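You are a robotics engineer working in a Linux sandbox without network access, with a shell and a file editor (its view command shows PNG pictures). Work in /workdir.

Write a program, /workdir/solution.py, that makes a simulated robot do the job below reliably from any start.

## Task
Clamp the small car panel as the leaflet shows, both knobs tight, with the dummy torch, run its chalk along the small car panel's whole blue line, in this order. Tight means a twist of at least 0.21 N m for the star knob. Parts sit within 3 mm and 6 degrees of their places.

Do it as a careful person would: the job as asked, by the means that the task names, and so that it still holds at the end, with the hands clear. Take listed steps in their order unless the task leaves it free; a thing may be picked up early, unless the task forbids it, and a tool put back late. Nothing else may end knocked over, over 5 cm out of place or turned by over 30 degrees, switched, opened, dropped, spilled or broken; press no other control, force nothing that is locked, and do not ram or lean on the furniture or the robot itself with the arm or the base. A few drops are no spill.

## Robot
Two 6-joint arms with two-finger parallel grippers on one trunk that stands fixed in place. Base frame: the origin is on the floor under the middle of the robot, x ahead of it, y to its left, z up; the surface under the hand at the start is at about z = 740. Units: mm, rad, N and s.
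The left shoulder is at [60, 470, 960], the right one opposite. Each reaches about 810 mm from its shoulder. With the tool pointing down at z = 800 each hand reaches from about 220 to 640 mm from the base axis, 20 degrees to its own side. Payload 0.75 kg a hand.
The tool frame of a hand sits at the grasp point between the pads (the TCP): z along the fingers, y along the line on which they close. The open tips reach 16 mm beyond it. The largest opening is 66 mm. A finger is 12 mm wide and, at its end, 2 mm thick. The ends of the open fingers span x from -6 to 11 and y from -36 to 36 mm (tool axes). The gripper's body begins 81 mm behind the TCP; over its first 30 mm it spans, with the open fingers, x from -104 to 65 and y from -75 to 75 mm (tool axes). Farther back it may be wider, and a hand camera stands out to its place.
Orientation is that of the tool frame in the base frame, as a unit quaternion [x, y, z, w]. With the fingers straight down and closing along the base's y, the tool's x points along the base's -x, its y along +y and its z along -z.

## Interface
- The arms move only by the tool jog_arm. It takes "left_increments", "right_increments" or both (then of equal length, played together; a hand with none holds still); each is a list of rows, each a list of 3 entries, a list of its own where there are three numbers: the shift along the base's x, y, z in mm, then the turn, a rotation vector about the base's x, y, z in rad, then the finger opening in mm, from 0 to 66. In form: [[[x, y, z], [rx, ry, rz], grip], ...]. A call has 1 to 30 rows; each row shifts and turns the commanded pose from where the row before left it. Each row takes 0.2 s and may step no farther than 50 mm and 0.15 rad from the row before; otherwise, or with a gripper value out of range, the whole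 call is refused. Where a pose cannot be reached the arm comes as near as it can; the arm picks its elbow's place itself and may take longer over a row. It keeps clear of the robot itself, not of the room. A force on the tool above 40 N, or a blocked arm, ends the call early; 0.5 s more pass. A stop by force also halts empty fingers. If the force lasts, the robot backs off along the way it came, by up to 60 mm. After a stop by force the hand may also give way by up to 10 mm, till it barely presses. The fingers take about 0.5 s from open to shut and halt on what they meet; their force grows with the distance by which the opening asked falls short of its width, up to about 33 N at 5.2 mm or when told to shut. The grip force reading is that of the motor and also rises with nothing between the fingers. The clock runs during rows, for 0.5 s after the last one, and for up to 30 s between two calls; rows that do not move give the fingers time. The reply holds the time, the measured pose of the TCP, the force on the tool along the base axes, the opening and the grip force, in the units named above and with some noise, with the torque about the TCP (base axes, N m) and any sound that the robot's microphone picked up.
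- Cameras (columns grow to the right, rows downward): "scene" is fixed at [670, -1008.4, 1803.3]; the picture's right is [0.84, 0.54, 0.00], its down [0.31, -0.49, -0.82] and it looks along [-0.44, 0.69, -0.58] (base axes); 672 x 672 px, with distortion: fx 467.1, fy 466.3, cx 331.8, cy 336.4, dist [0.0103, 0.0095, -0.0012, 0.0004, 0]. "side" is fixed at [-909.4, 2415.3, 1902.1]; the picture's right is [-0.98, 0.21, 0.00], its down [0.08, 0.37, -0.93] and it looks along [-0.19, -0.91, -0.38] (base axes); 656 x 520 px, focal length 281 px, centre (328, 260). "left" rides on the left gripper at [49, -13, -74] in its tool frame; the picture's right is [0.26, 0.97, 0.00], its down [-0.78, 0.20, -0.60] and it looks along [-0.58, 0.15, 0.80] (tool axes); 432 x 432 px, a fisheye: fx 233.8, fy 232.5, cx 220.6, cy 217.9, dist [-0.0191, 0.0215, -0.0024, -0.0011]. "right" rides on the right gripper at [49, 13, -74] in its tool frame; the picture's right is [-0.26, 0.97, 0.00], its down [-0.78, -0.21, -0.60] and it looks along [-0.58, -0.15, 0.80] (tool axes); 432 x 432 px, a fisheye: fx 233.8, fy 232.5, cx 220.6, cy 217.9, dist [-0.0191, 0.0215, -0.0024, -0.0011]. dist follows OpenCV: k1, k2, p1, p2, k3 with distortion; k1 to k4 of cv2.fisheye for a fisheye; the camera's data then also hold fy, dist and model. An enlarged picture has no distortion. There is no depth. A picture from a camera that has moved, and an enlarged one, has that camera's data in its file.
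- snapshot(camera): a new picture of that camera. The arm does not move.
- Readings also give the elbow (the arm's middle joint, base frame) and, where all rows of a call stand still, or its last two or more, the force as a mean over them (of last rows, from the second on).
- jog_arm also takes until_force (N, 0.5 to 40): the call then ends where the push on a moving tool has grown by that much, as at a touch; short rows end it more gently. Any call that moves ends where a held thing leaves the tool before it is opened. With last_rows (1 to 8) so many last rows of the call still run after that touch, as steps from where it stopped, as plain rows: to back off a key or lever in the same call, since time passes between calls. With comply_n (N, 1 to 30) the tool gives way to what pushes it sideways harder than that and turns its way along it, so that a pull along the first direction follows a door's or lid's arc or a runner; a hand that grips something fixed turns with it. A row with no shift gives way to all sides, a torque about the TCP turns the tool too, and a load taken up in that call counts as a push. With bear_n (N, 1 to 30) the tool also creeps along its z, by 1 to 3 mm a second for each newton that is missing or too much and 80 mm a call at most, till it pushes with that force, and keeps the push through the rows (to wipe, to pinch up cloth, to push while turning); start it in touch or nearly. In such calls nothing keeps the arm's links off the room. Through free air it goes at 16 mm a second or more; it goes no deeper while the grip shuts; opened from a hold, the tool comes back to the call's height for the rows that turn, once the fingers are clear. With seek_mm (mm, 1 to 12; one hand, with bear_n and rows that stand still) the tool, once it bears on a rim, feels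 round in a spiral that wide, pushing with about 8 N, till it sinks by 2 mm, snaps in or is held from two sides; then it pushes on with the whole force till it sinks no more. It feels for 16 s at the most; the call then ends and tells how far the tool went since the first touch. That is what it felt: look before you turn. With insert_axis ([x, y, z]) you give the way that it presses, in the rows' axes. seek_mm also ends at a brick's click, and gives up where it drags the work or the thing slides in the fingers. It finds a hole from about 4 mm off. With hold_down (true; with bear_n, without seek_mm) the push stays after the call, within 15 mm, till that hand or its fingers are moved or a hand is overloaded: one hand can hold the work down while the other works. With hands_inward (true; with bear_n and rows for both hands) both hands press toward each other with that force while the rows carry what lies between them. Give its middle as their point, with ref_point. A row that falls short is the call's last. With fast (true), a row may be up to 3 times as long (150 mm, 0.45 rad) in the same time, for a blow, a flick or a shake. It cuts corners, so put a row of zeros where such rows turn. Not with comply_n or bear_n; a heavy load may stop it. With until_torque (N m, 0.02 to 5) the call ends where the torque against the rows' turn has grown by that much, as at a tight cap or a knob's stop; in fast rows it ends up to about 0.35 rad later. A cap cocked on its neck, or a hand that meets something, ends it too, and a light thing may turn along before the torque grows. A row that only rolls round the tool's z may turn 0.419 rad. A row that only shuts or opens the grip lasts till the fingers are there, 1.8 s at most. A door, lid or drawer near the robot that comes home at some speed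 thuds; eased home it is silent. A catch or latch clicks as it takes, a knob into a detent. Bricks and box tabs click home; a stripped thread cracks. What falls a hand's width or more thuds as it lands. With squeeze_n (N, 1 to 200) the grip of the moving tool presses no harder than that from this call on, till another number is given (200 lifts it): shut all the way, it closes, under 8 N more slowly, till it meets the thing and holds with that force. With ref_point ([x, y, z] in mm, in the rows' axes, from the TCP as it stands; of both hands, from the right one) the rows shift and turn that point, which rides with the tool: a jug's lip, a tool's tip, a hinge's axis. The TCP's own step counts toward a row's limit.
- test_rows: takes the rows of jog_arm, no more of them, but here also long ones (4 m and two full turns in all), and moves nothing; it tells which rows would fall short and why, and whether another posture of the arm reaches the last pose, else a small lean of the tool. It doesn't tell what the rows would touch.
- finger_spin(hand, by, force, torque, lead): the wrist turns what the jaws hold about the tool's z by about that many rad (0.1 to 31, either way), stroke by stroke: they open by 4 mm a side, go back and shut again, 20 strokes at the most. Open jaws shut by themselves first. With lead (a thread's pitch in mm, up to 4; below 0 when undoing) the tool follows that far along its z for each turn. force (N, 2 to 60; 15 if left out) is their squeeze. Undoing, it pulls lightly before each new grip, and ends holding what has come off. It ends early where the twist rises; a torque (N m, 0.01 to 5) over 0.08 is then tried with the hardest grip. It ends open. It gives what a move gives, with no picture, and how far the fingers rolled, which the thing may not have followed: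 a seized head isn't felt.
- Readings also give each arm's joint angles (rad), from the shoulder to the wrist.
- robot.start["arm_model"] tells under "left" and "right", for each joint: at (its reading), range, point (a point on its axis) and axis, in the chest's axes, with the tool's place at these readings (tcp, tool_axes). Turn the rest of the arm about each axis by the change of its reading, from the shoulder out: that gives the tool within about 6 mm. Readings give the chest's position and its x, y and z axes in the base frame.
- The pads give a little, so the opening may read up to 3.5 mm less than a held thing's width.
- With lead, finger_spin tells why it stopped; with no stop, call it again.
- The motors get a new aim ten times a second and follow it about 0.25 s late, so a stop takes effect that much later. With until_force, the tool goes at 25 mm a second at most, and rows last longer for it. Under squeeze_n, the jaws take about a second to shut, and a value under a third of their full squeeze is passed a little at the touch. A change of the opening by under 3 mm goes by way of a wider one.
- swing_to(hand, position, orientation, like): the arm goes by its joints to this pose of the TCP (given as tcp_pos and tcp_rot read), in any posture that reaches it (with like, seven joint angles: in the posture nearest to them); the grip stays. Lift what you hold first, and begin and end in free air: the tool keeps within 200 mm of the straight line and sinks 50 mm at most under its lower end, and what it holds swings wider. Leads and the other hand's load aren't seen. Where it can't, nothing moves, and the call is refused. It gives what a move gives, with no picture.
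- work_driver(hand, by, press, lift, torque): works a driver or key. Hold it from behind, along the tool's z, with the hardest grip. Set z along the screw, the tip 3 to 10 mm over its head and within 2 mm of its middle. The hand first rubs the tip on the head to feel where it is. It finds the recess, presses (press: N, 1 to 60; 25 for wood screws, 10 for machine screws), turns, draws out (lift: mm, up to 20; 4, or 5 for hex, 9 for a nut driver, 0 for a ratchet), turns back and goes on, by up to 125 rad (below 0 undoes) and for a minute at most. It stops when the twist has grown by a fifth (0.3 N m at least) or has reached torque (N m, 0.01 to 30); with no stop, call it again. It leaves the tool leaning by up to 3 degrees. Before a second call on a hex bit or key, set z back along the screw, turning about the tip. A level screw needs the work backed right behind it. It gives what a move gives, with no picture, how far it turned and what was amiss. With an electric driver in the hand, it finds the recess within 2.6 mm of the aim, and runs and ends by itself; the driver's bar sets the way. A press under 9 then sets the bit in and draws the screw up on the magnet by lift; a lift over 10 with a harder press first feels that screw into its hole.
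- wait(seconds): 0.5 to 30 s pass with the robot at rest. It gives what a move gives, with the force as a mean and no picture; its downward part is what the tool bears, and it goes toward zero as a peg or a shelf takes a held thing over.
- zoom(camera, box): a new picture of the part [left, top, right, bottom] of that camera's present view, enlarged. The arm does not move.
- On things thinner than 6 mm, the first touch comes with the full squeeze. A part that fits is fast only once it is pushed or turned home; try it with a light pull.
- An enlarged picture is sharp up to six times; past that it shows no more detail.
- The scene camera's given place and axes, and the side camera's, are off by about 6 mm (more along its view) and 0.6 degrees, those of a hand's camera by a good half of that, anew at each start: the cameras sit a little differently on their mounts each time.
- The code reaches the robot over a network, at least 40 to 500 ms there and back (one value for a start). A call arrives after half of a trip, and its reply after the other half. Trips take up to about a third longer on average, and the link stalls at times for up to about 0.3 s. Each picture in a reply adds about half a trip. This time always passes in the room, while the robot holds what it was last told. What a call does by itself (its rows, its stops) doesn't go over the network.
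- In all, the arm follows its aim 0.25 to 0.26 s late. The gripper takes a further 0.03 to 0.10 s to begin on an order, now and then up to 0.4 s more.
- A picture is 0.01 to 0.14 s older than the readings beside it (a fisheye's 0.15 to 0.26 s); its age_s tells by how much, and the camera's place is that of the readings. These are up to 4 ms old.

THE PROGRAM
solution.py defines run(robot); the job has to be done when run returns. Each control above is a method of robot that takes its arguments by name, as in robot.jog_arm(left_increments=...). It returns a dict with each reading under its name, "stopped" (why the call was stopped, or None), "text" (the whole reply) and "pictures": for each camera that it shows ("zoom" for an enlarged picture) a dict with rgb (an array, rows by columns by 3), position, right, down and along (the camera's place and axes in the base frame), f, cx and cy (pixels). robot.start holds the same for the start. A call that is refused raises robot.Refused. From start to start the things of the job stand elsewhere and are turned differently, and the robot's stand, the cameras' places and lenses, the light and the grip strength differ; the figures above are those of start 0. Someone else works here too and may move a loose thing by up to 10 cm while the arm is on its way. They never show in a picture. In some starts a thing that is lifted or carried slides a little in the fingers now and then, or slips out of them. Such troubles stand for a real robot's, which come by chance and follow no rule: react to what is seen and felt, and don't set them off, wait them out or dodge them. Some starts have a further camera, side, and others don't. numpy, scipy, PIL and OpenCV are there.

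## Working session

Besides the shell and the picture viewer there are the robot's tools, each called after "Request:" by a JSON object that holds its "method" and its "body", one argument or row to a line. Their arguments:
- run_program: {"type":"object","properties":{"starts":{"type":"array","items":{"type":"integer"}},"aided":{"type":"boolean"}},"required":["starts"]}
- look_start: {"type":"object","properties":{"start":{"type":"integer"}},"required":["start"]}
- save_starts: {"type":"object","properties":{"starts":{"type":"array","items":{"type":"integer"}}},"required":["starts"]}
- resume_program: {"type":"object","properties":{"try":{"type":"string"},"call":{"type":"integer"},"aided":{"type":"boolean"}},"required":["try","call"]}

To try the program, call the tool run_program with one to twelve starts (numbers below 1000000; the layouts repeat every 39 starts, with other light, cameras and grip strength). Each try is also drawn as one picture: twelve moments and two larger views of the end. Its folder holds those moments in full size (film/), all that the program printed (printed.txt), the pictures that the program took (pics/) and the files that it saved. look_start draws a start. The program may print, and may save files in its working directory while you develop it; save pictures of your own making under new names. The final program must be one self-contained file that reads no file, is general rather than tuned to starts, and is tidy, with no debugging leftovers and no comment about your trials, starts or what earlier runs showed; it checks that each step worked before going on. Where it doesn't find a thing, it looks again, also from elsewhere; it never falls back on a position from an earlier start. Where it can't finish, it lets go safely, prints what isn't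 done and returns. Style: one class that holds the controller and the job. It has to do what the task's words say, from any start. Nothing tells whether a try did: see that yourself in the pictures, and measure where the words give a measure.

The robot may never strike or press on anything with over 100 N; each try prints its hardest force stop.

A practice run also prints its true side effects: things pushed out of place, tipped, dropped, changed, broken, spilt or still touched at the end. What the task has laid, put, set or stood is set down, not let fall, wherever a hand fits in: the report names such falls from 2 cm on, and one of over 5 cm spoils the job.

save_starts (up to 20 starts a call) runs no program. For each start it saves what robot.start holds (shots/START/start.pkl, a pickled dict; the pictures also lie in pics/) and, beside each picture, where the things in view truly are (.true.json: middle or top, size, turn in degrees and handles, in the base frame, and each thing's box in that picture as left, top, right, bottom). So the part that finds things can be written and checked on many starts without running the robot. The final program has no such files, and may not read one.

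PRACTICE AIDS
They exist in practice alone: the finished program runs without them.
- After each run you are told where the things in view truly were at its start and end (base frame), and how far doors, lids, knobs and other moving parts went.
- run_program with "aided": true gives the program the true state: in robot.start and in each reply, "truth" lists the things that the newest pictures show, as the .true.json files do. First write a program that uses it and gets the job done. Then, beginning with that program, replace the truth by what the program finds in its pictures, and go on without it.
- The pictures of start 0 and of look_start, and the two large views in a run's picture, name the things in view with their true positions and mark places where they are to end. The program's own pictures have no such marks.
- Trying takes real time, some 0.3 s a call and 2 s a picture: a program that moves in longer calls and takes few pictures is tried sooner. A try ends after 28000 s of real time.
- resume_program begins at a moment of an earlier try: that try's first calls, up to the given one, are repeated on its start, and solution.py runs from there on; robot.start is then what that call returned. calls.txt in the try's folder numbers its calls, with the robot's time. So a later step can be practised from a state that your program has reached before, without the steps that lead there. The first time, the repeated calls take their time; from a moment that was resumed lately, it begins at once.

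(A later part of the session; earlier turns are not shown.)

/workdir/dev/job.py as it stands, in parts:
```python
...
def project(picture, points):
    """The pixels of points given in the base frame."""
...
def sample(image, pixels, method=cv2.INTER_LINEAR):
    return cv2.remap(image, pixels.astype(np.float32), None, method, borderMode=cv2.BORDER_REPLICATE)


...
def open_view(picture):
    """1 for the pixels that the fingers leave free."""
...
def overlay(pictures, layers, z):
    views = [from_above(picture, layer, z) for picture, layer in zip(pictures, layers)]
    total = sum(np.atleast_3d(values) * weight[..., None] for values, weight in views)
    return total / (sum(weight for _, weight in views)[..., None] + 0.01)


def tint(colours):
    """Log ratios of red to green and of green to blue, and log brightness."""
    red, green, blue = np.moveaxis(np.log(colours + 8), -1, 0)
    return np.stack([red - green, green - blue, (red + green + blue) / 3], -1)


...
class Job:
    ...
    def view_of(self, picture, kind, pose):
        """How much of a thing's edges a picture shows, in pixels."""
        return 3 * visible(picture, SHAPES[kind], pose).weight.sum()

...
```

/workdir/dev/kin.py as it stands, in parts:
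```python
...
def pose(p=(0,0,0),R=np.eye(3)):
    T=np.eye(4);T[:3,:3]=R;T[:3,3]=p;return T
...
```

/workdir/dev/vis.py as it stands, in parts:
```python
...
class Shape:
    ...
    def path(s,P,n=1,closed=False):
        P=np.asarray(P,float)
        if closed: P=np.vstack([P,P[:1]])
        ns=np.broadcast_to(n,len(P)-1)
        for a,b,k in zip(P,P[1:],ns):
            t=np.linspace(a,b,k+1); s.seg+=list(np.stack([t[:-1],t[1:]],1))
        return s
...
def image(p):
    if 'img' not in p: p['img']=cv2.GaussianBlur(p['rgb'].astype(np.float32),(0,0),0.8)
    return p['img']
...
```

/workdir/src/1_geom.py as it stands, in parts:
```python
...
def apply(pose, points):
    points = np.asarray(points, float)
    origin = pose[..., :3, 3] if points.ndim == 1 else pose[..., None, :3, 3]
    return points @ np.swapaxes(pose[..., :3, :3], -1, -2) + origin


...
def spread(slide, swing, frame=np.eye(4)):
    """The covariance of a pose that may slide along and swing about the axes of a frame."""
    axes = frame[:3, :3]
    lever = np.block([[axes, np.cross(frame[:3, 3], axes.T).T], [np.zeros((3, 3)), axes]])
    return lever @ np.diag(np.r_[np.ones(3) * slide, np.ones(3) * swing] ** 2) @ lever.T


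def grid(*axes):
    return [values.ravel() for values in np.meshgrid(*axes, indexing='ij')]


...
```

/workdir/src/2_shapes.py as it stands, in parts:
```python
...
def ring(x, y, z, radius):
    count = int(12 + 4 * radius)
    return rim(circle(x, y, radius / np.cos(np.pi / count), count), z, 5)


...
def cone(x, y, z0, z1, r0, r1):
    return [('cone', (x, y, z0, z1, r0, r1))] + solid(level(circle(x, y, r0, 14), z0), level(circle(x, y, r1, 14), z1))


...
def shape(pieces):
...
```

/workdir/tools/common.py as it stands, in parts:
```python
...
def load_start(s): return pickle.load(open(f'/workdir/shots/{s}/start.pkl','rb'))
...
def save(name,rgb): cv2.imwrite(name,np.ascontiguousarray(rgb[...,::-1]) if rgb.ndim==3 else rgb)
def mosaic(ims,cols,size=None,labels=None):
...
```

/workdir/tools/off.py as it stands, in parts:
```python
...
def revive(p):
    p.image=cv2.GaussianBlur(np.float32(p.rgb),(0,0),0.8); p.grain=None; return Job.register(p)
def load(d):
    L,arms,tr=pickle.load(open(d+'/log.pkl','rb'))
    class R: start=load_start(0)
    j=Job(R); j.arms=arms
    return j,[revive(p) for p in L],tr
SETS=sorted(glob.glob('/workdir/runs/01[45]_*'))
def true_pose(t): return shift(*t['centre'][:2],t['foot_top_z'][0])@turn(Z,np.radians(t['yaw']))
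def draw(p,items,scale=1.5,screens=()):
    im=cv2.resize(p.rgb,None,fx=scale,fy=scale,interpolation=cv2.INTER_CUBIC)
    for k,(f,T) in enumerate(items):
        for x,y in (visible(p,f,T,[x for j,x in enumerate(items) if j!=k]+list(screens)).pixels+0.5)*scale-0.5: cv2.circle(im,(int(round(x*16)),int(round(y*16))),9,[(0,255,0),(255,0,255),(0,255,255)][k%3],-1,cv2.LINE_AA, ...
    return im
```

```bash
cd /workdir && cat src/5_motion.py src/6_calib.py; cat tools/common.py tools/off.py
```

```text
class Job:
    """Drives the robot through the job. A step that cannot be done raises RuntimeError."""

    def __init__(self, robot):
        self.robot = robot
        self.readings = dict(robot.start)
        self.arms = [self.new_arm('left', 1), self.new_arm('right', -1)]
        self.table = 740.0
        self.jig = None
        self.doubt = np.diag(np.r_[FLAWS, FLAWS, 20, 20, 2, 0.06] ** 2)
        self.things = []

    def new_arm(self, name, side):
        start = self.robot.start
        camera = start['pictures'][name]
        mount = shift(*camera['position'])
        mount[:3, :3] = Rotation.from_matrix(np.column_stack([camera[k] for k in ('right', 'down', 'along')])).as_matrix()
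        arm = Bag(name=name, side=side, shoulder=np.add(start['chest position'], start['arm_model'][name]['point'][1]),
                  flaws=np.zeros(8), sense=np.zeros(6), grip=OPEN, held=None, in_hand=None, parked=False)
        arm.command = self.read_tool(arm)
        arm.mount = inv(arm.command) @ mount
        return arm

    # ------------------------------------------------------------ readings

    def reading(self, arm, name):
        return np.array(self.readings[f'{arm.name}_{name}'])

    def read_tool(self, arm):
        pose = shift(*self.reading(arm, 'tcp_pos'))
        pose[:3, :3] = Rotation.from_quat(self.reading(arm, 'tcp_rot')).as_matrix()
        return pose

    def tool(self, arm):
        return true_tool(arm, self.read_tool(arm), arm.flaws)

    def picture(self, arm, box=None):
        """A picture from a hand's camera, or an enlarged part of it."""
        if box is None:
            data = self.robot.snapshot(camera=arm.name)['pictures'][arm.name]
        else:
            data = self.robot.zoom(camera=arm.name, box=[int(value) for value in box])['pictures']['zoom']
        picture = Bag(image=cv2.GaussianBlur(np.float32(data['rgb']), (0, 0), 0.8), grain=None, arm=arm,
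                      focal=np.array([data['f'], data.get('fy', data['f'])]),
                      centre=np.array([data['cx'], data['cy']]) - 0.5,
                      fisheye=[*data['dist'][::-1], 1] if data.get('model') == 'fisheye' else None,
                      read=self.read_tool(arm), opening=float(self.reading(arm, 'width')))
        return self.register(picture)

    @staticmethod
    def register(picture):
        """Work out where a picture was taken from, by what is known of its arm."""
        tool = true_tool(picture.arm, picture.read, picture.arm.flaws)
        picture.pose = tool @ picture.arm.mount
        picture.screens = [(finger_shape(picture.opening), tool)]
        return picture

    def close_up(self, wide, point, radius):
        """An enlarged picture of what lies within a radius of a point."""
        size = np.array(wide.image.shape[1::-1])
        half = np.clip(radius * wide.focal[0] / norm(point - wide.pose[:3, 3]), 36, 120)
        middle = np.clip(project(wide, point), half, size - half)
        return self.picture(wide.arm, [*(middle - half), *(middle + half)])

    # ------------------------------------------------------------ moving

    def send(self, arm, commands, rests=0, **options):
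        """Jog through commanded poses. Gives the reason if the robot stopped early."""
        rows, last = [], arm.command
        for command in commands:
            step = gap(last, command)
            count = int(max(norm(step[:3]) / 48, norm(step[3:]) / 0.145)) + 1
            rows += [step / count] * count
            last = command
        rows += [np.zeros(6)] * rests
        for first in range(0, len(rows), 30):
            batch = np.round(rows[first:first + 30], 6)
            options[f'{arm.name}_increments'] = [[row[:3], row[3:], float(arm.grip)] for row in batch.tolist()]
            self.readings.update(self.robot.jog_arm(**options))
            if self.readings['stopped']:
                arm.command = self.read_tool(arm)
                return self.readings['stopped']
            for row in batch:
                arm.command = nudged(arm.command, row)
        return None

    def follow(self, arm, route, pace=35.0, rests=0, trim=np.zeros(6)):
        """Go through joint readings, at so many mm a row, aiming ahead by what the joints will trail."""
        here = inverse(arm, self.read_tool(arm))
        commands = []
        for goal in route:
            change = goal - here
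            marks = forward(arm, np.linspace(here, goal, 4))
            steps = np.array([gap(a, b) for a, b in zip(marks, marks[1:])])
            count = int(max(norm(steps[:, :3], axis=1).sum(), 280 * norm(steps[:, 3:], axis=1).sum()) / pace) + 1
            for joints in np.linspace(here, goal, count + 1)[1:]:
                arm.sense = np.clip(arm.sense + change / count / 0.003, -1, 1)
                commands.append(nudged(forward(arm, joints + lead(joints, arm.sense)), trim))
            here = goal
        return self.send(arm, commands, rests)

    def set_grip(self, arm, opening):
        arm.grip = opening
        self.send(arm, [], rests=2)

    def rest_pose(self, arm):
        return facing(arm, arm.shoulder + [230, 0, 70], 0)

    def swing(self, arm, pose):
        """Go to a pose by the robot's own planner, after which the commanded pose is known exactly."""
        self.readings.update(self.robot.swing_to(hand=arm.name, position=pose[:3, 3].tolist(),
                                                 orientation=Rotation.from_matrix(pose[:3, :3]).as_quat().tolist()))
        arm.command = self.read_tool(arm) if self.readings['stopped'] else pose

    # ------------------------------------------------------------ calibration

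    @staticmethod
    def find_mount(arm, pictures):
        """Find where a camera sits on its hand from where the fingertips show."""
        nominal = arm.mount
        doubt = spread(3, 0.005, nominal)
        hand = np.eye(4)
        for blurs, trust in (((6, 4, 2.5, 1.5), 0.2), ((2, 1, 0.5, 0.2), 1)):
            stiffness, pull = inv(doubt), np.zeros(6)
            for picture in pictures:
                view = Bag(**{**vars(picture), 'pose': nominal, 'screens': []})
                result = fit([view], finger_shape(picture.opening), np.eye(4), doubt, blurs, start=hand)
                weight = trust * result.score ** 8
                stiffness += weight * (inv(result.doubt) - inv(doubt))
                pull += weight * inv(result.doubt) @ untwist(result.pose)
            hand = twist(np.linalg.solve(stiffness, pull))
        arm.mount = inv(hand) @ nominal

    def sight_jig(self, picture, jig):
        """Fit the jig in a picture, allowing for what is still unknown about the arm and about its place."""
        arm = self.register(picture).arm
        tool = picture.pose @ inv(arm.mount)
        first = 0 if arm is self.arms[0] else 8
        effect = np.zeros((6, 20))
        effect[[0, 1, 2, 5], range(16, 20)] = 1
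        for column, other in enumerate(true_tool(arm, picture.read, arm.flaws + 1e-5 * np.eye(8))):
            effect[:, first + column] = untwist(inv(jig) @ tool @ inv(other) @ jig) / 1e-5
        doubt = effect @ self.doubt @ effect.T + spread(1, 0.005, inv(jig) @ tool)
        blur = np.clip(2 * np.sqrt(doubt[0, 0] + doubt[1, 1]), 4, 16)
        result = fit([picture], SHAPES['jig'], jig, doubt, np.geomspace(blur, 0.8, 8))
        result.effect, result.prior, result.guess = effect, doubt, jig
        return result

    def learn(self, sight):
        """Improve both arms' flaws and the jig's pose by one sight of the jig (a Kalman update)."""
        gain = self.doubt @ sight.effect.T @ inv(sight.prior)
        change = gain @ untwist(inv(sight.guess) @ sight.pose)
        self.doubt = self.doubt - gain @ (sight.prior - sight.doubt) @ gain.T
        for arm, part in zip(self.arms, change[:16].reshape(2, 8)):
            arm.flaws = arm.flaws + part
        self.jig = sight.guess @ shift(*change[16:19]) @ turn(Z, change[19])

    def view_of(self, picture, kind, pose):
        """How much of a thing's edges a picture shows, in pixels."""
        return 3 * visible(picture, SHAPES[kind], pose).weight.sum()

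    def find_jig(self, pictures):
        """Look for a grey plate of the jig's size, and take it if the jig's edges are there."""
        grey = [np.float32(norm(tint(picture.image)[..., :2], axis=2) < 0.16) for picture in pictures]
        mask = overlay(pictures, grey, self.table + PLATE)[..., 0]
        sights = []
        for place in rectangles(mask, 300, 210, 30, 2):
            place = shift(z=self.table) @ place
            for picture in sorted(pictures, key=lambda picture: -self.view_of(picture, 'jig', place))[:2]:
                sights += [self.sight_jig(picture, place @ turn(Z, yaw)) for yaw in (0, np.pi)]
        self.trace('jig', [round(s.score, 2) for s in sights])  #DBG
        best = max(sights, key=lambda sight: sight.score, default=None)
        if best is None or best.score < 0.55:
            return False
        self.learn(best)
        return True

    def calibrate(self, picture):
        if self.view_of(self.register(picture), 'jig', self.jig) > 350:
            sight = self.sight_jig(picture, self.jig)
            miss = untwist(inv(self.jig) @ sight.pose)
            self.trace('calib', picture.arm.name, round(sight.score, 2), int(sight.found), round(miss @ inv(sight.prior) @ miss, 1), miss * [1, 1, 1, 1e3, 1e3, 1e3])  #DBG
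            if sight.score > 0.55 and miss @ inv(sight.prior) @ miss < 30:
                self.learn(sight)

    def trace(self, *words):  #DBG
        print(*words)  #DBG

import json,pickle,numpy as np,cv2,glob
def load_start(s): return pickle.load(open(f'/workdir/shots/{s}/start.pkl','rb'))
def truth(s):
    best={}
    for c in ['scene','left','right','side']:
        try: t=json.load(open(f'/workdir/shots/{s}/pics/000_{c}.true.json'))['things']
        except: continue
        for x in t:
            if 'foot_top_z' in x: best[(x['name'],tuple(x['centre']))]=x
    return list(best.values())
def save(name,rgb): cv2.imwrite(name,np.ascontiguousarray(rgb[...,::-1]) if rgb.ndim==3 else rgb)
def mosaic(ims,cols,size=None,labels=None):
    if size: ims=[cv2.resize(i,(size,size) if np.isscalar(size) else size,interpolation=cv2.INTER_AREA) for i in ims]
    ims=[np.ascontiguousarray(i if i.ndim==3 else np.dstack([i]*3)) for i in ims]
    h=max(i.shape[0] for i in ims); w=max(i.shape[1] for i in ims)
    rows=(len(ims)+cols-1)//cols
    out=np.zeros((rows*h,cols*w,3),np.uint8)
    for k,i in enumerate(ims):
        i=i.copy()
        if labels is not None:
            cv2.putText(i,str(labels[k]),(3,14),cv2.FONT_HERSHEY_SIMPLEX,0.5,(0,0,0),3);cv2.putText(i,str(labels[k]),(3,14),cv2.FONT_HERSHEY_SIMPLEX,0.5,(255,255,0),1)
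        out[k//cols*h:k//cols*h+i.shape[0],k%cols*w:k%cols*w+i.shape[1]]=i
    return out
def load_pic(path):
    d=json.load(open(path[:-4]+'.json')); d={k:(np.array(v) if isinstance(v,list) else v) for k,v in d.items()}
    d['rgb']=cv2.imread(path)[...,::-1].copy(); return d
COL=[(200,0,0),(0,150,0),(0,0,220),(200,120,0),(150,0,180),(0,160,160),(90,90,90)]
def plot(series,title='',size=(220,170),line=False):
    W,H=size; im=np.full((H,W,3),255,np.uint8)
    X=np.concatenate([np.ravel(s[0]) for s in series]);Y=np.concatenate([np.ravel(s[1]) for s in series])
    x0,x1,y0,y1=X.min(),X.max()+1e-9,Y.min(),Y.max()+1e-9
    f=lambda x,y:(int(34+(x-x0)/(x1-x0)*(W-40)),int(H-16-(y-y0)/(y1-y0)*(H-32)))
    cv2.rectangle(im,f(x0,y0),f(x1,y1),(200,200,200))
    if x0<0<x1: cv2.line(im,f(0,y0),f(0,y1),(200,200,200))
    if y0<0<y1: cv2.line(im,f(x0,0),f(x1,0),(200,200,200))
    for k,(x,y) in enumerate(series):
        P=[f(a,b) for a,b in zip(x,y)]
        for p in P: cv2.circle(im,p,1 if line else 2,COL[k%7],-1)
        if line and len(P)>1: cv2.polylines(im,[np.array(P)],False,COL[k%7],1,cv2.LINE_AA)
    for t,p in ((title,(40,11)),('%.3g'%y1,(0,22)),('%.3g'%y0,(0,H-16)),('%.3g'%x0,(30,H-3)),('%.3g'%x1,(W-36,H-3))): cv2.putText(im,t,p,0,0.36,(0,0,0),1,cv2.LINE_AA)
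    return im
import sys,time; sys.path[:0]=['/workdir/dev','/workdir/tools']
from common import *; from job import *
np.set_printoptions(precision=2,suppress=True,linewidth=200)
def revive(p):
    p.image=cv2.GaussianBlur(np.float32(p.rgb),(0,0),0.8); p.grain=None; return Job.register(p)
def load(d):
    L,arms,tr=pickle.load(open(d+'/log.pkl','rb'))
    class R: start=load_start(0)
    j=Job(R); j.arms=arms
    return j,[revive(p) for p in L],tr
SETS=sorted(glob.glob('/workdir/runs/01[45]_*'))
def true_pose(t): return shift(*t['centre'][:2],t['foot_top_z'][0])@turn(Z,np.radians(t['yaw']))
def draw(p,items,scale=1.5,screens=()):
    im=cv2.resize(p.rgb,None,fx=scale,fy=scale,interpolation=cv2.INTER_CUBIC)
    for k,(f,T) in enumerate(items):
        for x,y in (visible(p,f,T,[x for j,x in enumerate(items) if j!=k]+list(screens)).pixels+0.5)*scale-0.5: cv2.circle(im,(int(round(x*16)),int(round(y*16))),9,[(0,255,0),(255,0,255),(0,255,255)][k%3],-1,cv2.LINE_AA,4)
    return im
```

View /workdir/start0/pics/000_scene.png

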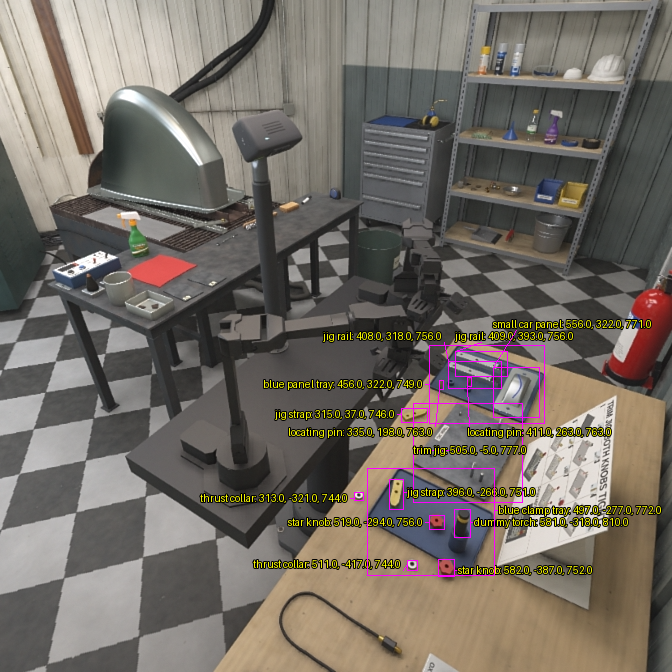

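```bash
cd /workdir && cat tools/t1.py tools/ls_truth.py; ls tmp | head -100; python3 - <<'E'
import sys; sys.path.insert(0,'tools')
from off import *
j,L,tr=load('runs/014_start39')
for t in tr: print(t['name'],t['centre'],t.get('size'),t.get('yaw'),t.get('tilt'),t.get('foot_top_z'))
E
```

```text
from off import *
ims=[]
for d in SETS:
    j,L,tr=load(d); t=time.time(); out=[]
    j.trace=lambda *w: out.append(w[1] if w[0]=='jig' else '%.2f/%d/%d'%w[2:5])
    for arm in j.arms:
        P=[p for p in L if p.arm is arm]; M=arm.mount
        j.find_mount(arm,[p for p in P if p.tag!='jig']); out.append(untwist(inv(M)@arm.mount)*[1,1,1,100,100,100])
        for p in P: j.register(p)
        S=[p for p in P if p.tag=='survey']
        if j.jig is None: assert j.find_jig(S),out
        for p in sorted(S,key=lambda p:-j.view_of(p,'jig',j.jig))+[p for p in P if p.tag=='jig']: j.calibrate(p)
    J=[t for t in tr if t['name']=='trim jig'][0]
    print(d[-2:],'%.1fs'%(time.time()-t),*out); print('   ',untwist(inv(true_pose(J))@j.jig),[a.flaws*1000 for a in j.arms])
    ims.append(overlay([j.register(p) for p in L if p.tag!='fing'],[p.image for p in L if p.tag!='fing'],752).astype(np.uint8)[::-1])
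    for p in L: p.image=p.screens=p.grain=None
    pickle.dump((L,j.arms,tr,j.jig),open(d+'/cal.pkl','wb'))
save('tmp/a.png',mosaic(ims[:4],4))
import json,glob,pickle,sys
import numpy as np
for s in range(20):
    th=None
    best={}
    for c in ['scene','left','right','side']:
        try: t=json.load(open(f'shots/{s}/pics/000_{c}.true.json'))['things']
        except: continue
        for x in [x for x in t if 'foot_top_z' in x]: best[(x['name'],tuple(x['centre']))]=x
    d=pickle.load(open(f'shots/{s}/start.pkl','rb'))
    print('==',s,'L',d['left_tcp_pos'],'R',d['right_tcp_pos'],'chest',d['chest position'],'scene',d['pictures']['scene']['position'], d['pictures']['scene']['rgb'].shape[:2],d['pictures']['scene']['f'],d['pictures']['left']['rgb'].shape[:2],d['pictures']['left']['f'],d['pictures']['left'].get('model'), d['arm_model']['left']['point'][1])
    short={'trim jig':'J','jig rail':'R','locating pin':'p','small car panel':'P','jig strap':'S','thrust collar':'c','star knob':'K','dummy torch':'T','blue clamp tray':'CT','blue panel tray':'PT'}
    print('  ',' '.join(f"{short.get(x['name'],x['name'])}({x['centre'][0]:.0f},{x['centre'][1]:.0f},{x['foot_top_z'][0]:.0f}|{x['yaw']:.0f}{'/t%d'%x['tilt'] if x['tilt'] else ''})" for x in best.values()))
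    sizes=set((x['name'],tuple(x['size'])) for x in best.values())
    if s==0: s0=sizes
    else: print('  ',sizes-s0)
a.png
b.png
kinerr.pkl
lefts.png
rights.png
scenes.png
trim jig [505.0, -5.0, 777.0] [300.0, 210.0, 73.0] -94.0 0 [740.0, 813.0]
jig rail [409.0, 392.0, 756.0] [30.0, 178.0, 22.0] -90.0 0 [745.0, 767.0]
locating pin [411.0, 262.0, 763.0] [10.0, 10.0, 36.0] 70.0 0 [745.0, 781.0]
jig rail [408.0, 317.0, 756.0] [30.0, 178.0, 22.0] -90.0 0 [745.0, 767.0]
locating pin [335.0, 198.0, 763.0] [10.0, 10.0, 36.0] -71.0 0 [745.0, 781.0]
small car panel [556.0, 322.0, 771.0] [248.0, 90.0, 52.0] -90.0 0 [745.0, 797.0]
jig strap [396.0, -266.0, 751.0] [24.0, 83.0, 12.0] 17.0 0 [745.0, 757.0]
jig strap [315.0, 37.0, 746.0] [24.0, 83.0, 12.0] 146.0 0 [740.0, 752.0]
thrust collar [313.0, -321.0, 744.0] [22.0, 22.0, 8.0] 66.0 0 [740.0, 748.0]
thrust collar [511.0, -417.0, 744.0] [22.0, 22.0, 8.0] -10.0 0 [740.0, 748.0]
star knob [519.0, -295.0, 756.0] [33.0, 33.0, 23.0] -26.0 0 [745.0, 768.0]
star knob [581.0, -388.0, 752.0] [33.0, 33.0, 23.0] 77.0 6 [739.0, 766.0]
dummy torch [581.0, -318.0, 810.0] [25.0, 25.0, 130.0] -90.0 1 [745.0, 875.0]
blue clamp tray [497.0, -278.0, 772.0] [190.0, 270.0, 65.0] -90.0 0 [740.0, 805.0]
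blue panel tray [456.0, 322.0, 749.0] [280.0, 320.0, 19.0] -90.0 0 [740.0, 759.0]
black hose [408.0, -645.0, 744.0] None None None None
black plug [543.0, -595.0, 749.0] [18.0, 21.0, 50.0] -90.0 90 [735.0, 762.0]
jig leaflet [758.0, -101.0, 873.0] [420.0, 193.0, 265.0] -86.0 0 [740.0, 1005.0]
black plug [543.0, -695.0, 749.0] [18.0, 21.0, 50.0] -90.0 90 [735.0, 762.0]
```

```bash
cd /workdir && cat >> tools/off.py <<'E'
def loadcal(d):
    L,arms,tr,jig=pickle.load(open(d+'/cal.pkl','rb'))
    class R: start=load_start(0)
    j=Job(R); j.arms=arms; j.jig=jig
    return j,[revive(p) for p in L if p.tag!='fing'],tr
KIND={'jig rail':'rail','locating pin':'pin','small car panel':'panel','jig strap':'strap','thrust collar':'collar','star knob':'knob','dummy torch':'torch'}
E
python3 - <<'E'
import sys; sys.path.insert(0,'tools')
from off import *
j,L,tr=loadcal('runs/015_start47')
S=[p for p in L if p.tag=='survey']
save('tmp/a.png',mosaic([p.rgb for p in S],4))
ims=[]
for d in SETS:
    j,L,tr=loadcal(d)
    ims.append(overlay(L,[p.image for p in L],752).astype(np.uint8)[::-1])
save('tmp/b.png',mosaic(ims[1:6],5))
E
```

```text
(no output)
```

View /workdir/tmp/a.png

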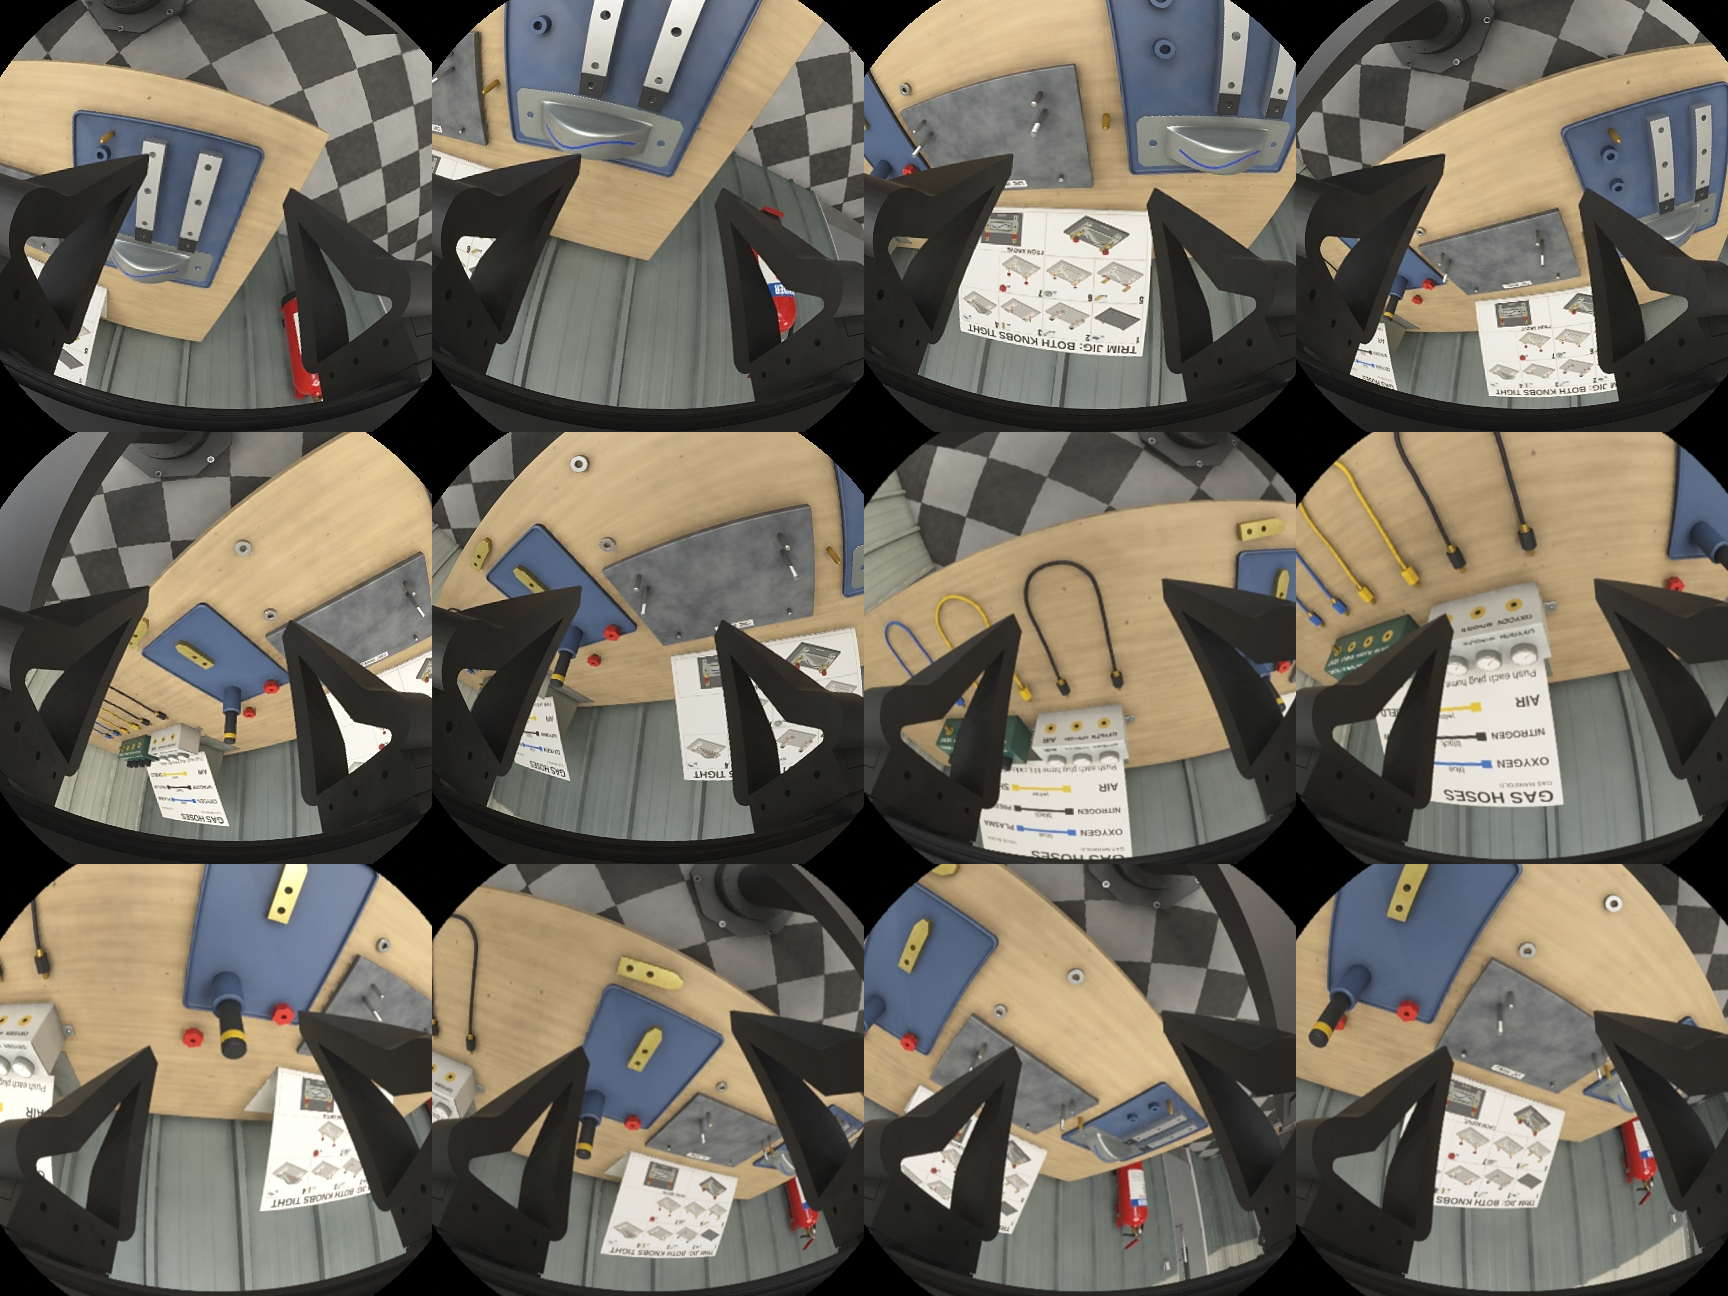

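View /workdir/tmp/b.png

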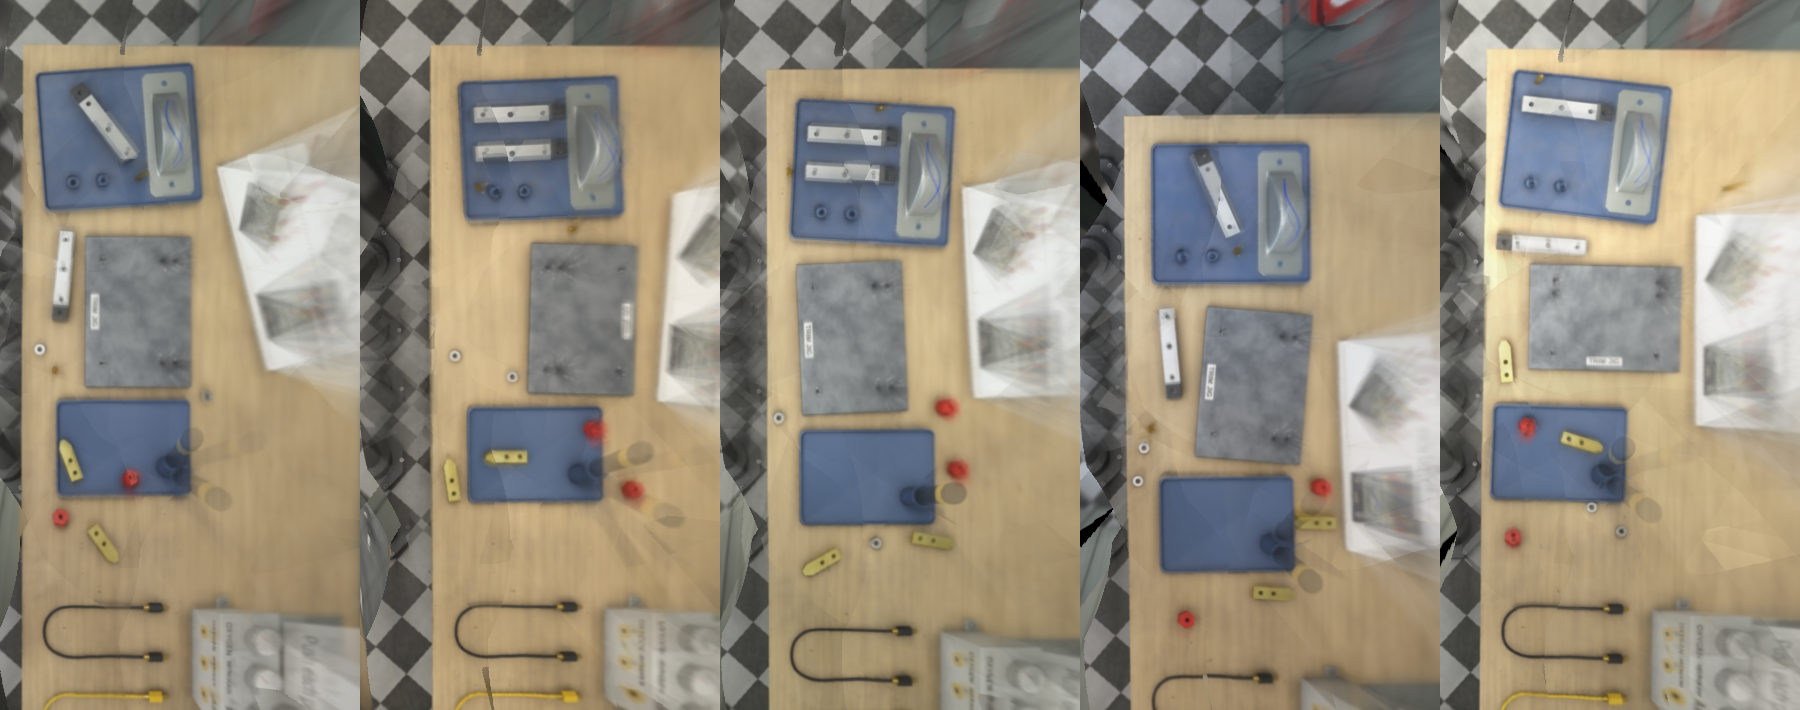

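```bash
cd /workdir && cat > tools/t2.py <<'E'
from off import *
from collections import defaultdict
S=defaultdict(list); crops=defaultdict(list)
for d in SETS:
    j,L,tr=loadcal(d)
    for arm in j.arms:
        P=[p for p in L if p.arm is arm]
        pts=apply(j.jig,np.c_[np.array(grid(np.linspace(-80,80,15),np.linspace(-60,90,15))).T,np.full(225,15.)])
        v=[]
        for p in P:
            px=project(p,pts)[None]; ok=sample(open_view(p),px)[0]>.9
            v.append(tint(sample(p.image,px)[0][ok]))
        cast=np.median(np.vstack(v),0); print(d[-2:],arm.name,cast,[round(float(np.median(x[:,2])),2) for x in v if len(x)>50])
        for t in tr:
            k=KIND.get(t['name'])
            if not k: continue
            T=true_pose(t)
            for p in sorted(P,key=lambda p:-j.view_of(p,k,T))[:2]:
                if norm(p.pose[:3,3]-T[:3,3])>450 or j.view_of(p,k,T)<30: continue
                r=fit([p],SHAPES[k],T,spread([6,6,1],[.01,.01,.03]),[5,4,3,2,1.5,1])
                if r.score<.5: continue
                m=np.zeros(p.rgb.shape[:2],np.uint8)
                for h in SHAPES[k].hulls: cv2.fillConvexPoly(m,cv2.convexHull(project(p,apply(r.pose,h)).round().astype(np.int32)),1)
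                m=cv2.erode(m,np.ones((3,3),np.uint8))*open_view(p)>0
                x=tint(p.image[m])-cast; S[k].append(x[::max(1,len(x)//60)])
                c=project(p,apply(r.pose,SHAPES[k].middle)); crops[k].append(cv2.getRectSubPix(p.rgb,(40,40),tuple(map(float,c))))
        for p in P[:6]:
            x=tint(p.image[open_view(p)>0][::97])-cast; S['all'].append(x)
ims=[]
A=np.vstack(S['all'])[::8]
for k in ['pin','strap','knob','collar','rail','panel','torch']:
    x=np.vstack(S[k]); im=np.full((400,400,3),255,np.uint8)
    for D,c in ((A,(160,160,160)),(x,(220,0,0))):
        u=np.clip(((D[:,0]+.7)*160).astype(int),0,399); v=np.clip((399-(D[:,1]+1.)*160).astype(int),0,399); im[v,u]=c
    for g in np.arange(-1,2,.5): im[:,np.clip(int((g+.7)*160),0,399)]=(0,0,255) if g==0 else (200,200,255); im[np.clip(int(399-(g+1)*160),0,399)]=(0,0,255) if g==0 else (200,200,255)
    ims.append(im)
save('tmp/a.png',mosaic(ims,4,labels=['pin','strap','knob','collar','rail','panel','torch']))
save('tmp/b.png',mosaic(crops['pin'][:40]+crops['collar'][:40],20,80))
E
python3 tools/t2.py
```

```text
39 left [-0.03 -0.02  5.07] [5.03, 5.11, 5.03, 5.08, 5.01, 5.17, 5.11, 5.0, 5.14]
39 right [-0.    0.01  4.83] [4.77, 4.92, 4.84, 4.78, 4.85, 4.81, 4.81, 4.88, 4.82]
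45 left [-0.04 -0.    4.88] [4.96, 4.83, 4.86, 4.82, 4.83, 4.93, 4.8, 4.89, 5.06]
45 right [-0.02 -0.02  4.87] [4.84, 4.8, 4.87, 4.86, 5.05, 4.83, 4.82, 4.9, 4.85]
47 left [-0.01  0.01  4.87] [4.87, 4.84, 4.9, 4.76, 4.88, 4.96, 4.89, 4.84, 4.96]
47 right [-0.    0.01  4.86] [4.93, 4.82, 4.85, 4.85, 4.97, 4.84, 4.85, 4.83, 4.85]
49 left [-0.03 -0.01  4.98] [5.03, 4.97, 4.89, 5.0, 4.99, 5.0, 4.95, 4.97, 5.11]
49 right [-0.03 -0.    4.89] [4.88, 4.87, 4.86, 4.9, 5.01, 4.89, 4.83, 5.01, 4.8]
54 left [-0.05 -0.06  4.94] [4.99, 4.95, 4.96, 4.89, 4.96, 4.94, 4.87, 4.9, 5.1]
54 right [-0.01 -0.    4.77] [4.83, 4.69, 4.68, 4.72, 4.88, 4.79, 4.73, 4.82, 4.84]
56 left [-0.02 -0.    5.19] [5.23, 5.23, 5.18, 5.17, 5.19, 5.22, 5.11, 5.13, 5.29]
56 right [-0.02 -0.01  4.86] [4.9, 4.82, 4.87, 4.86, 5.03, 4.84, 4.82, 4.89, 4.83]
57 left [-0.02 -0.01  5.  ] [4.94, 5.02, 4.91, 5.05, 5.03, 5.0, 4.92, 5.01, 5.11]
57 right [-0.    0.01  4.95] [5.0, 4.95, 4.86, 4.97, 5.08, 4.9, 4.9, 4.97, 4.98]
```

View /workdir/tmp/a.png

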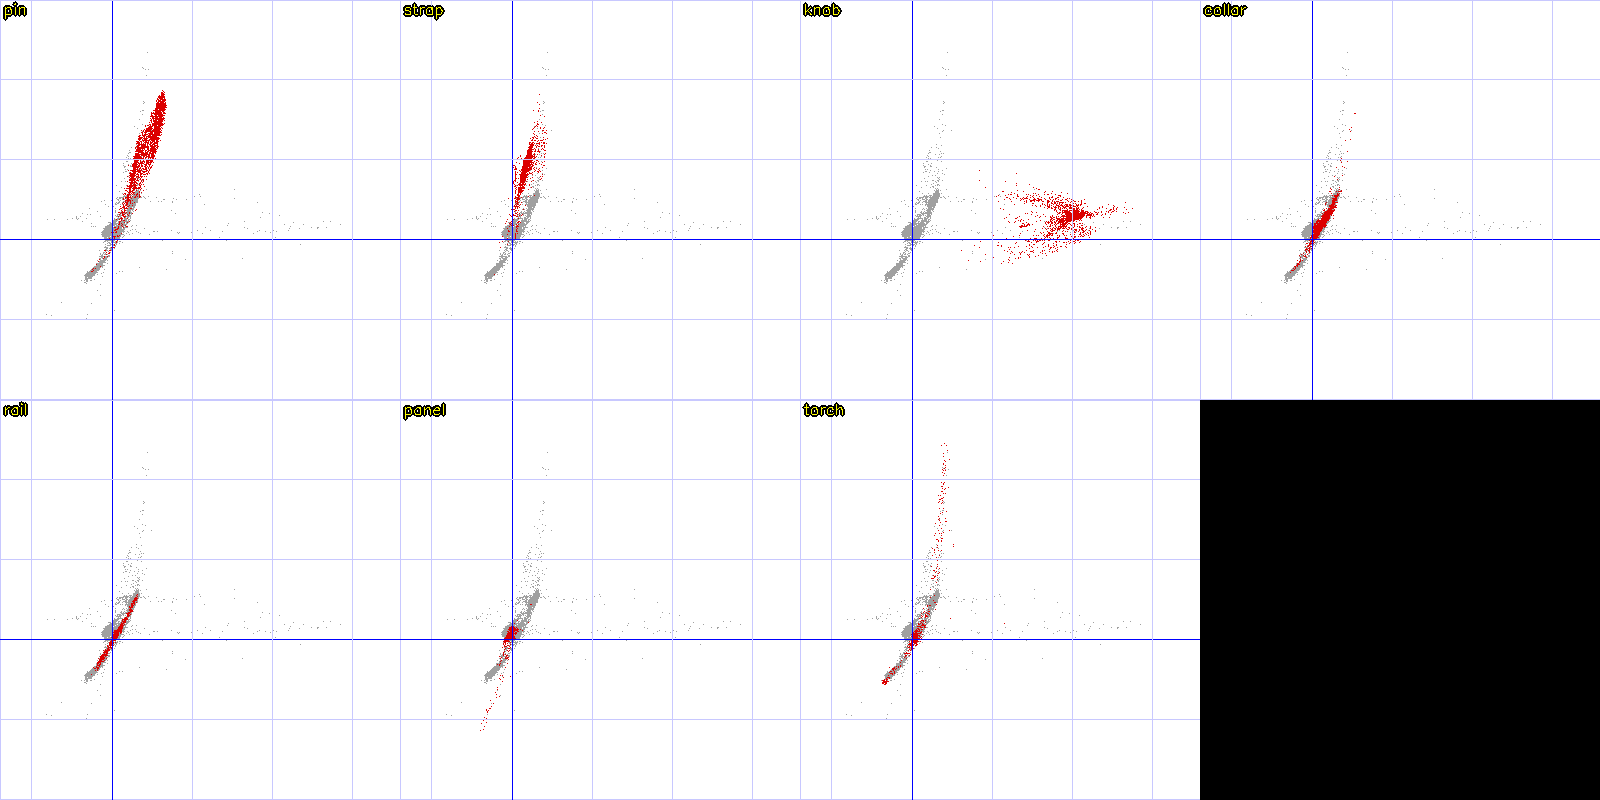

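View /workdir/tmp/b.png

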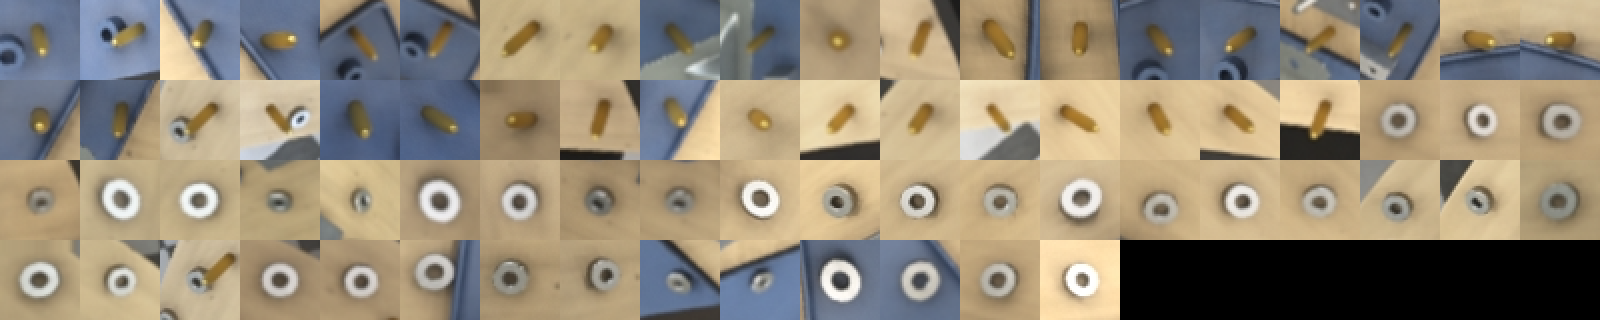

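```bash
cd /workdir && python3 - <<'E'
import sys; sys.path.insert(0,'tools')
from off import *
j,L,tr=loadcal('runs/015_start47')
t=[t for t in tr if t['name']=='dummy torch'][0]; T=true_pose(t)
ims=[]
form=shape(cone(0,0,0,60,18,18)+ring(0,0,60,18)+ring(0,0,0,18))
for d in SETS[1:5]:
    j,L,tr=loadcal(d); t=[t for t in tr if t['name']=='dummy torch'][0]; T=true_pose(t)
    for p in sorted(L,key=lambda p:-j.view_of(p,'torch',T))[:2]:
        r=fit([p],SHAPES['torch'],T,spread([6,6,1],[.01,.01,.03]),[5,4,3,2,1.5,1])
        im=draw(p,[(SHAPES['torch'],r.pose),(form,r.pose)],4)
        c=project(p,apply(r.pose,[0,0,75]))*4
        ims.append(cv2.getRectSubPix(im,(420,420),tuple(map(float,c))))
save('tmp/a.png',mosaic(ims,4))
E
ls runs/00[2-8]*/pics | head -80 | tr '\n' ' '
```

```text
runs/002_start0/pics: 000_left.json 000_left.png 000_right.json 000_right.png 000_scene.json 000_scene.png 000_side.json 000_side.png 001_zoom.json 001_zoom.png 002_zoom.json 002_zoom.png 003_zoom.json 003_zoom.png 004_zoom.json 004_zoom.png 005_zoom.json 005_zoom.png 006_zoom.json 006_zoom.png  runs/003_start0/pics: 000_left.json 000_left.png 000_right.json 000_right.png 000_scene.json 000_scene.png 000_side.json 000_side.png 053_left.json 053_left.png 056_left.json 056_left.png 057_zoom.json 057_zoom.png 058_zoom.json 058_zoom.png 059_zoom.json 059_zoom.png 060_zoom.json 060_zoom.png 061_zoom.json 061_zoom.png  runs/004_start0/pics: 000_left.json 000_left.png 000_right.json 000_right.png 000_scene.json 000_scene.png 000_side.json 000_side.png  runs/005_start0/pics: 000_left.json 000_left.png 000_right.json 000_right.png 000_scene.json 000_scene.png 000_side.json 000_side.png 004_left.json 004_left.png 008_left.json 008_left.png 012_left.json 012_left.png 015_left.json 015_left.png 017_left.json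 017_left.png 019_left.json 019_left.png 022_left.json 022_left.png 024_left.json 
```

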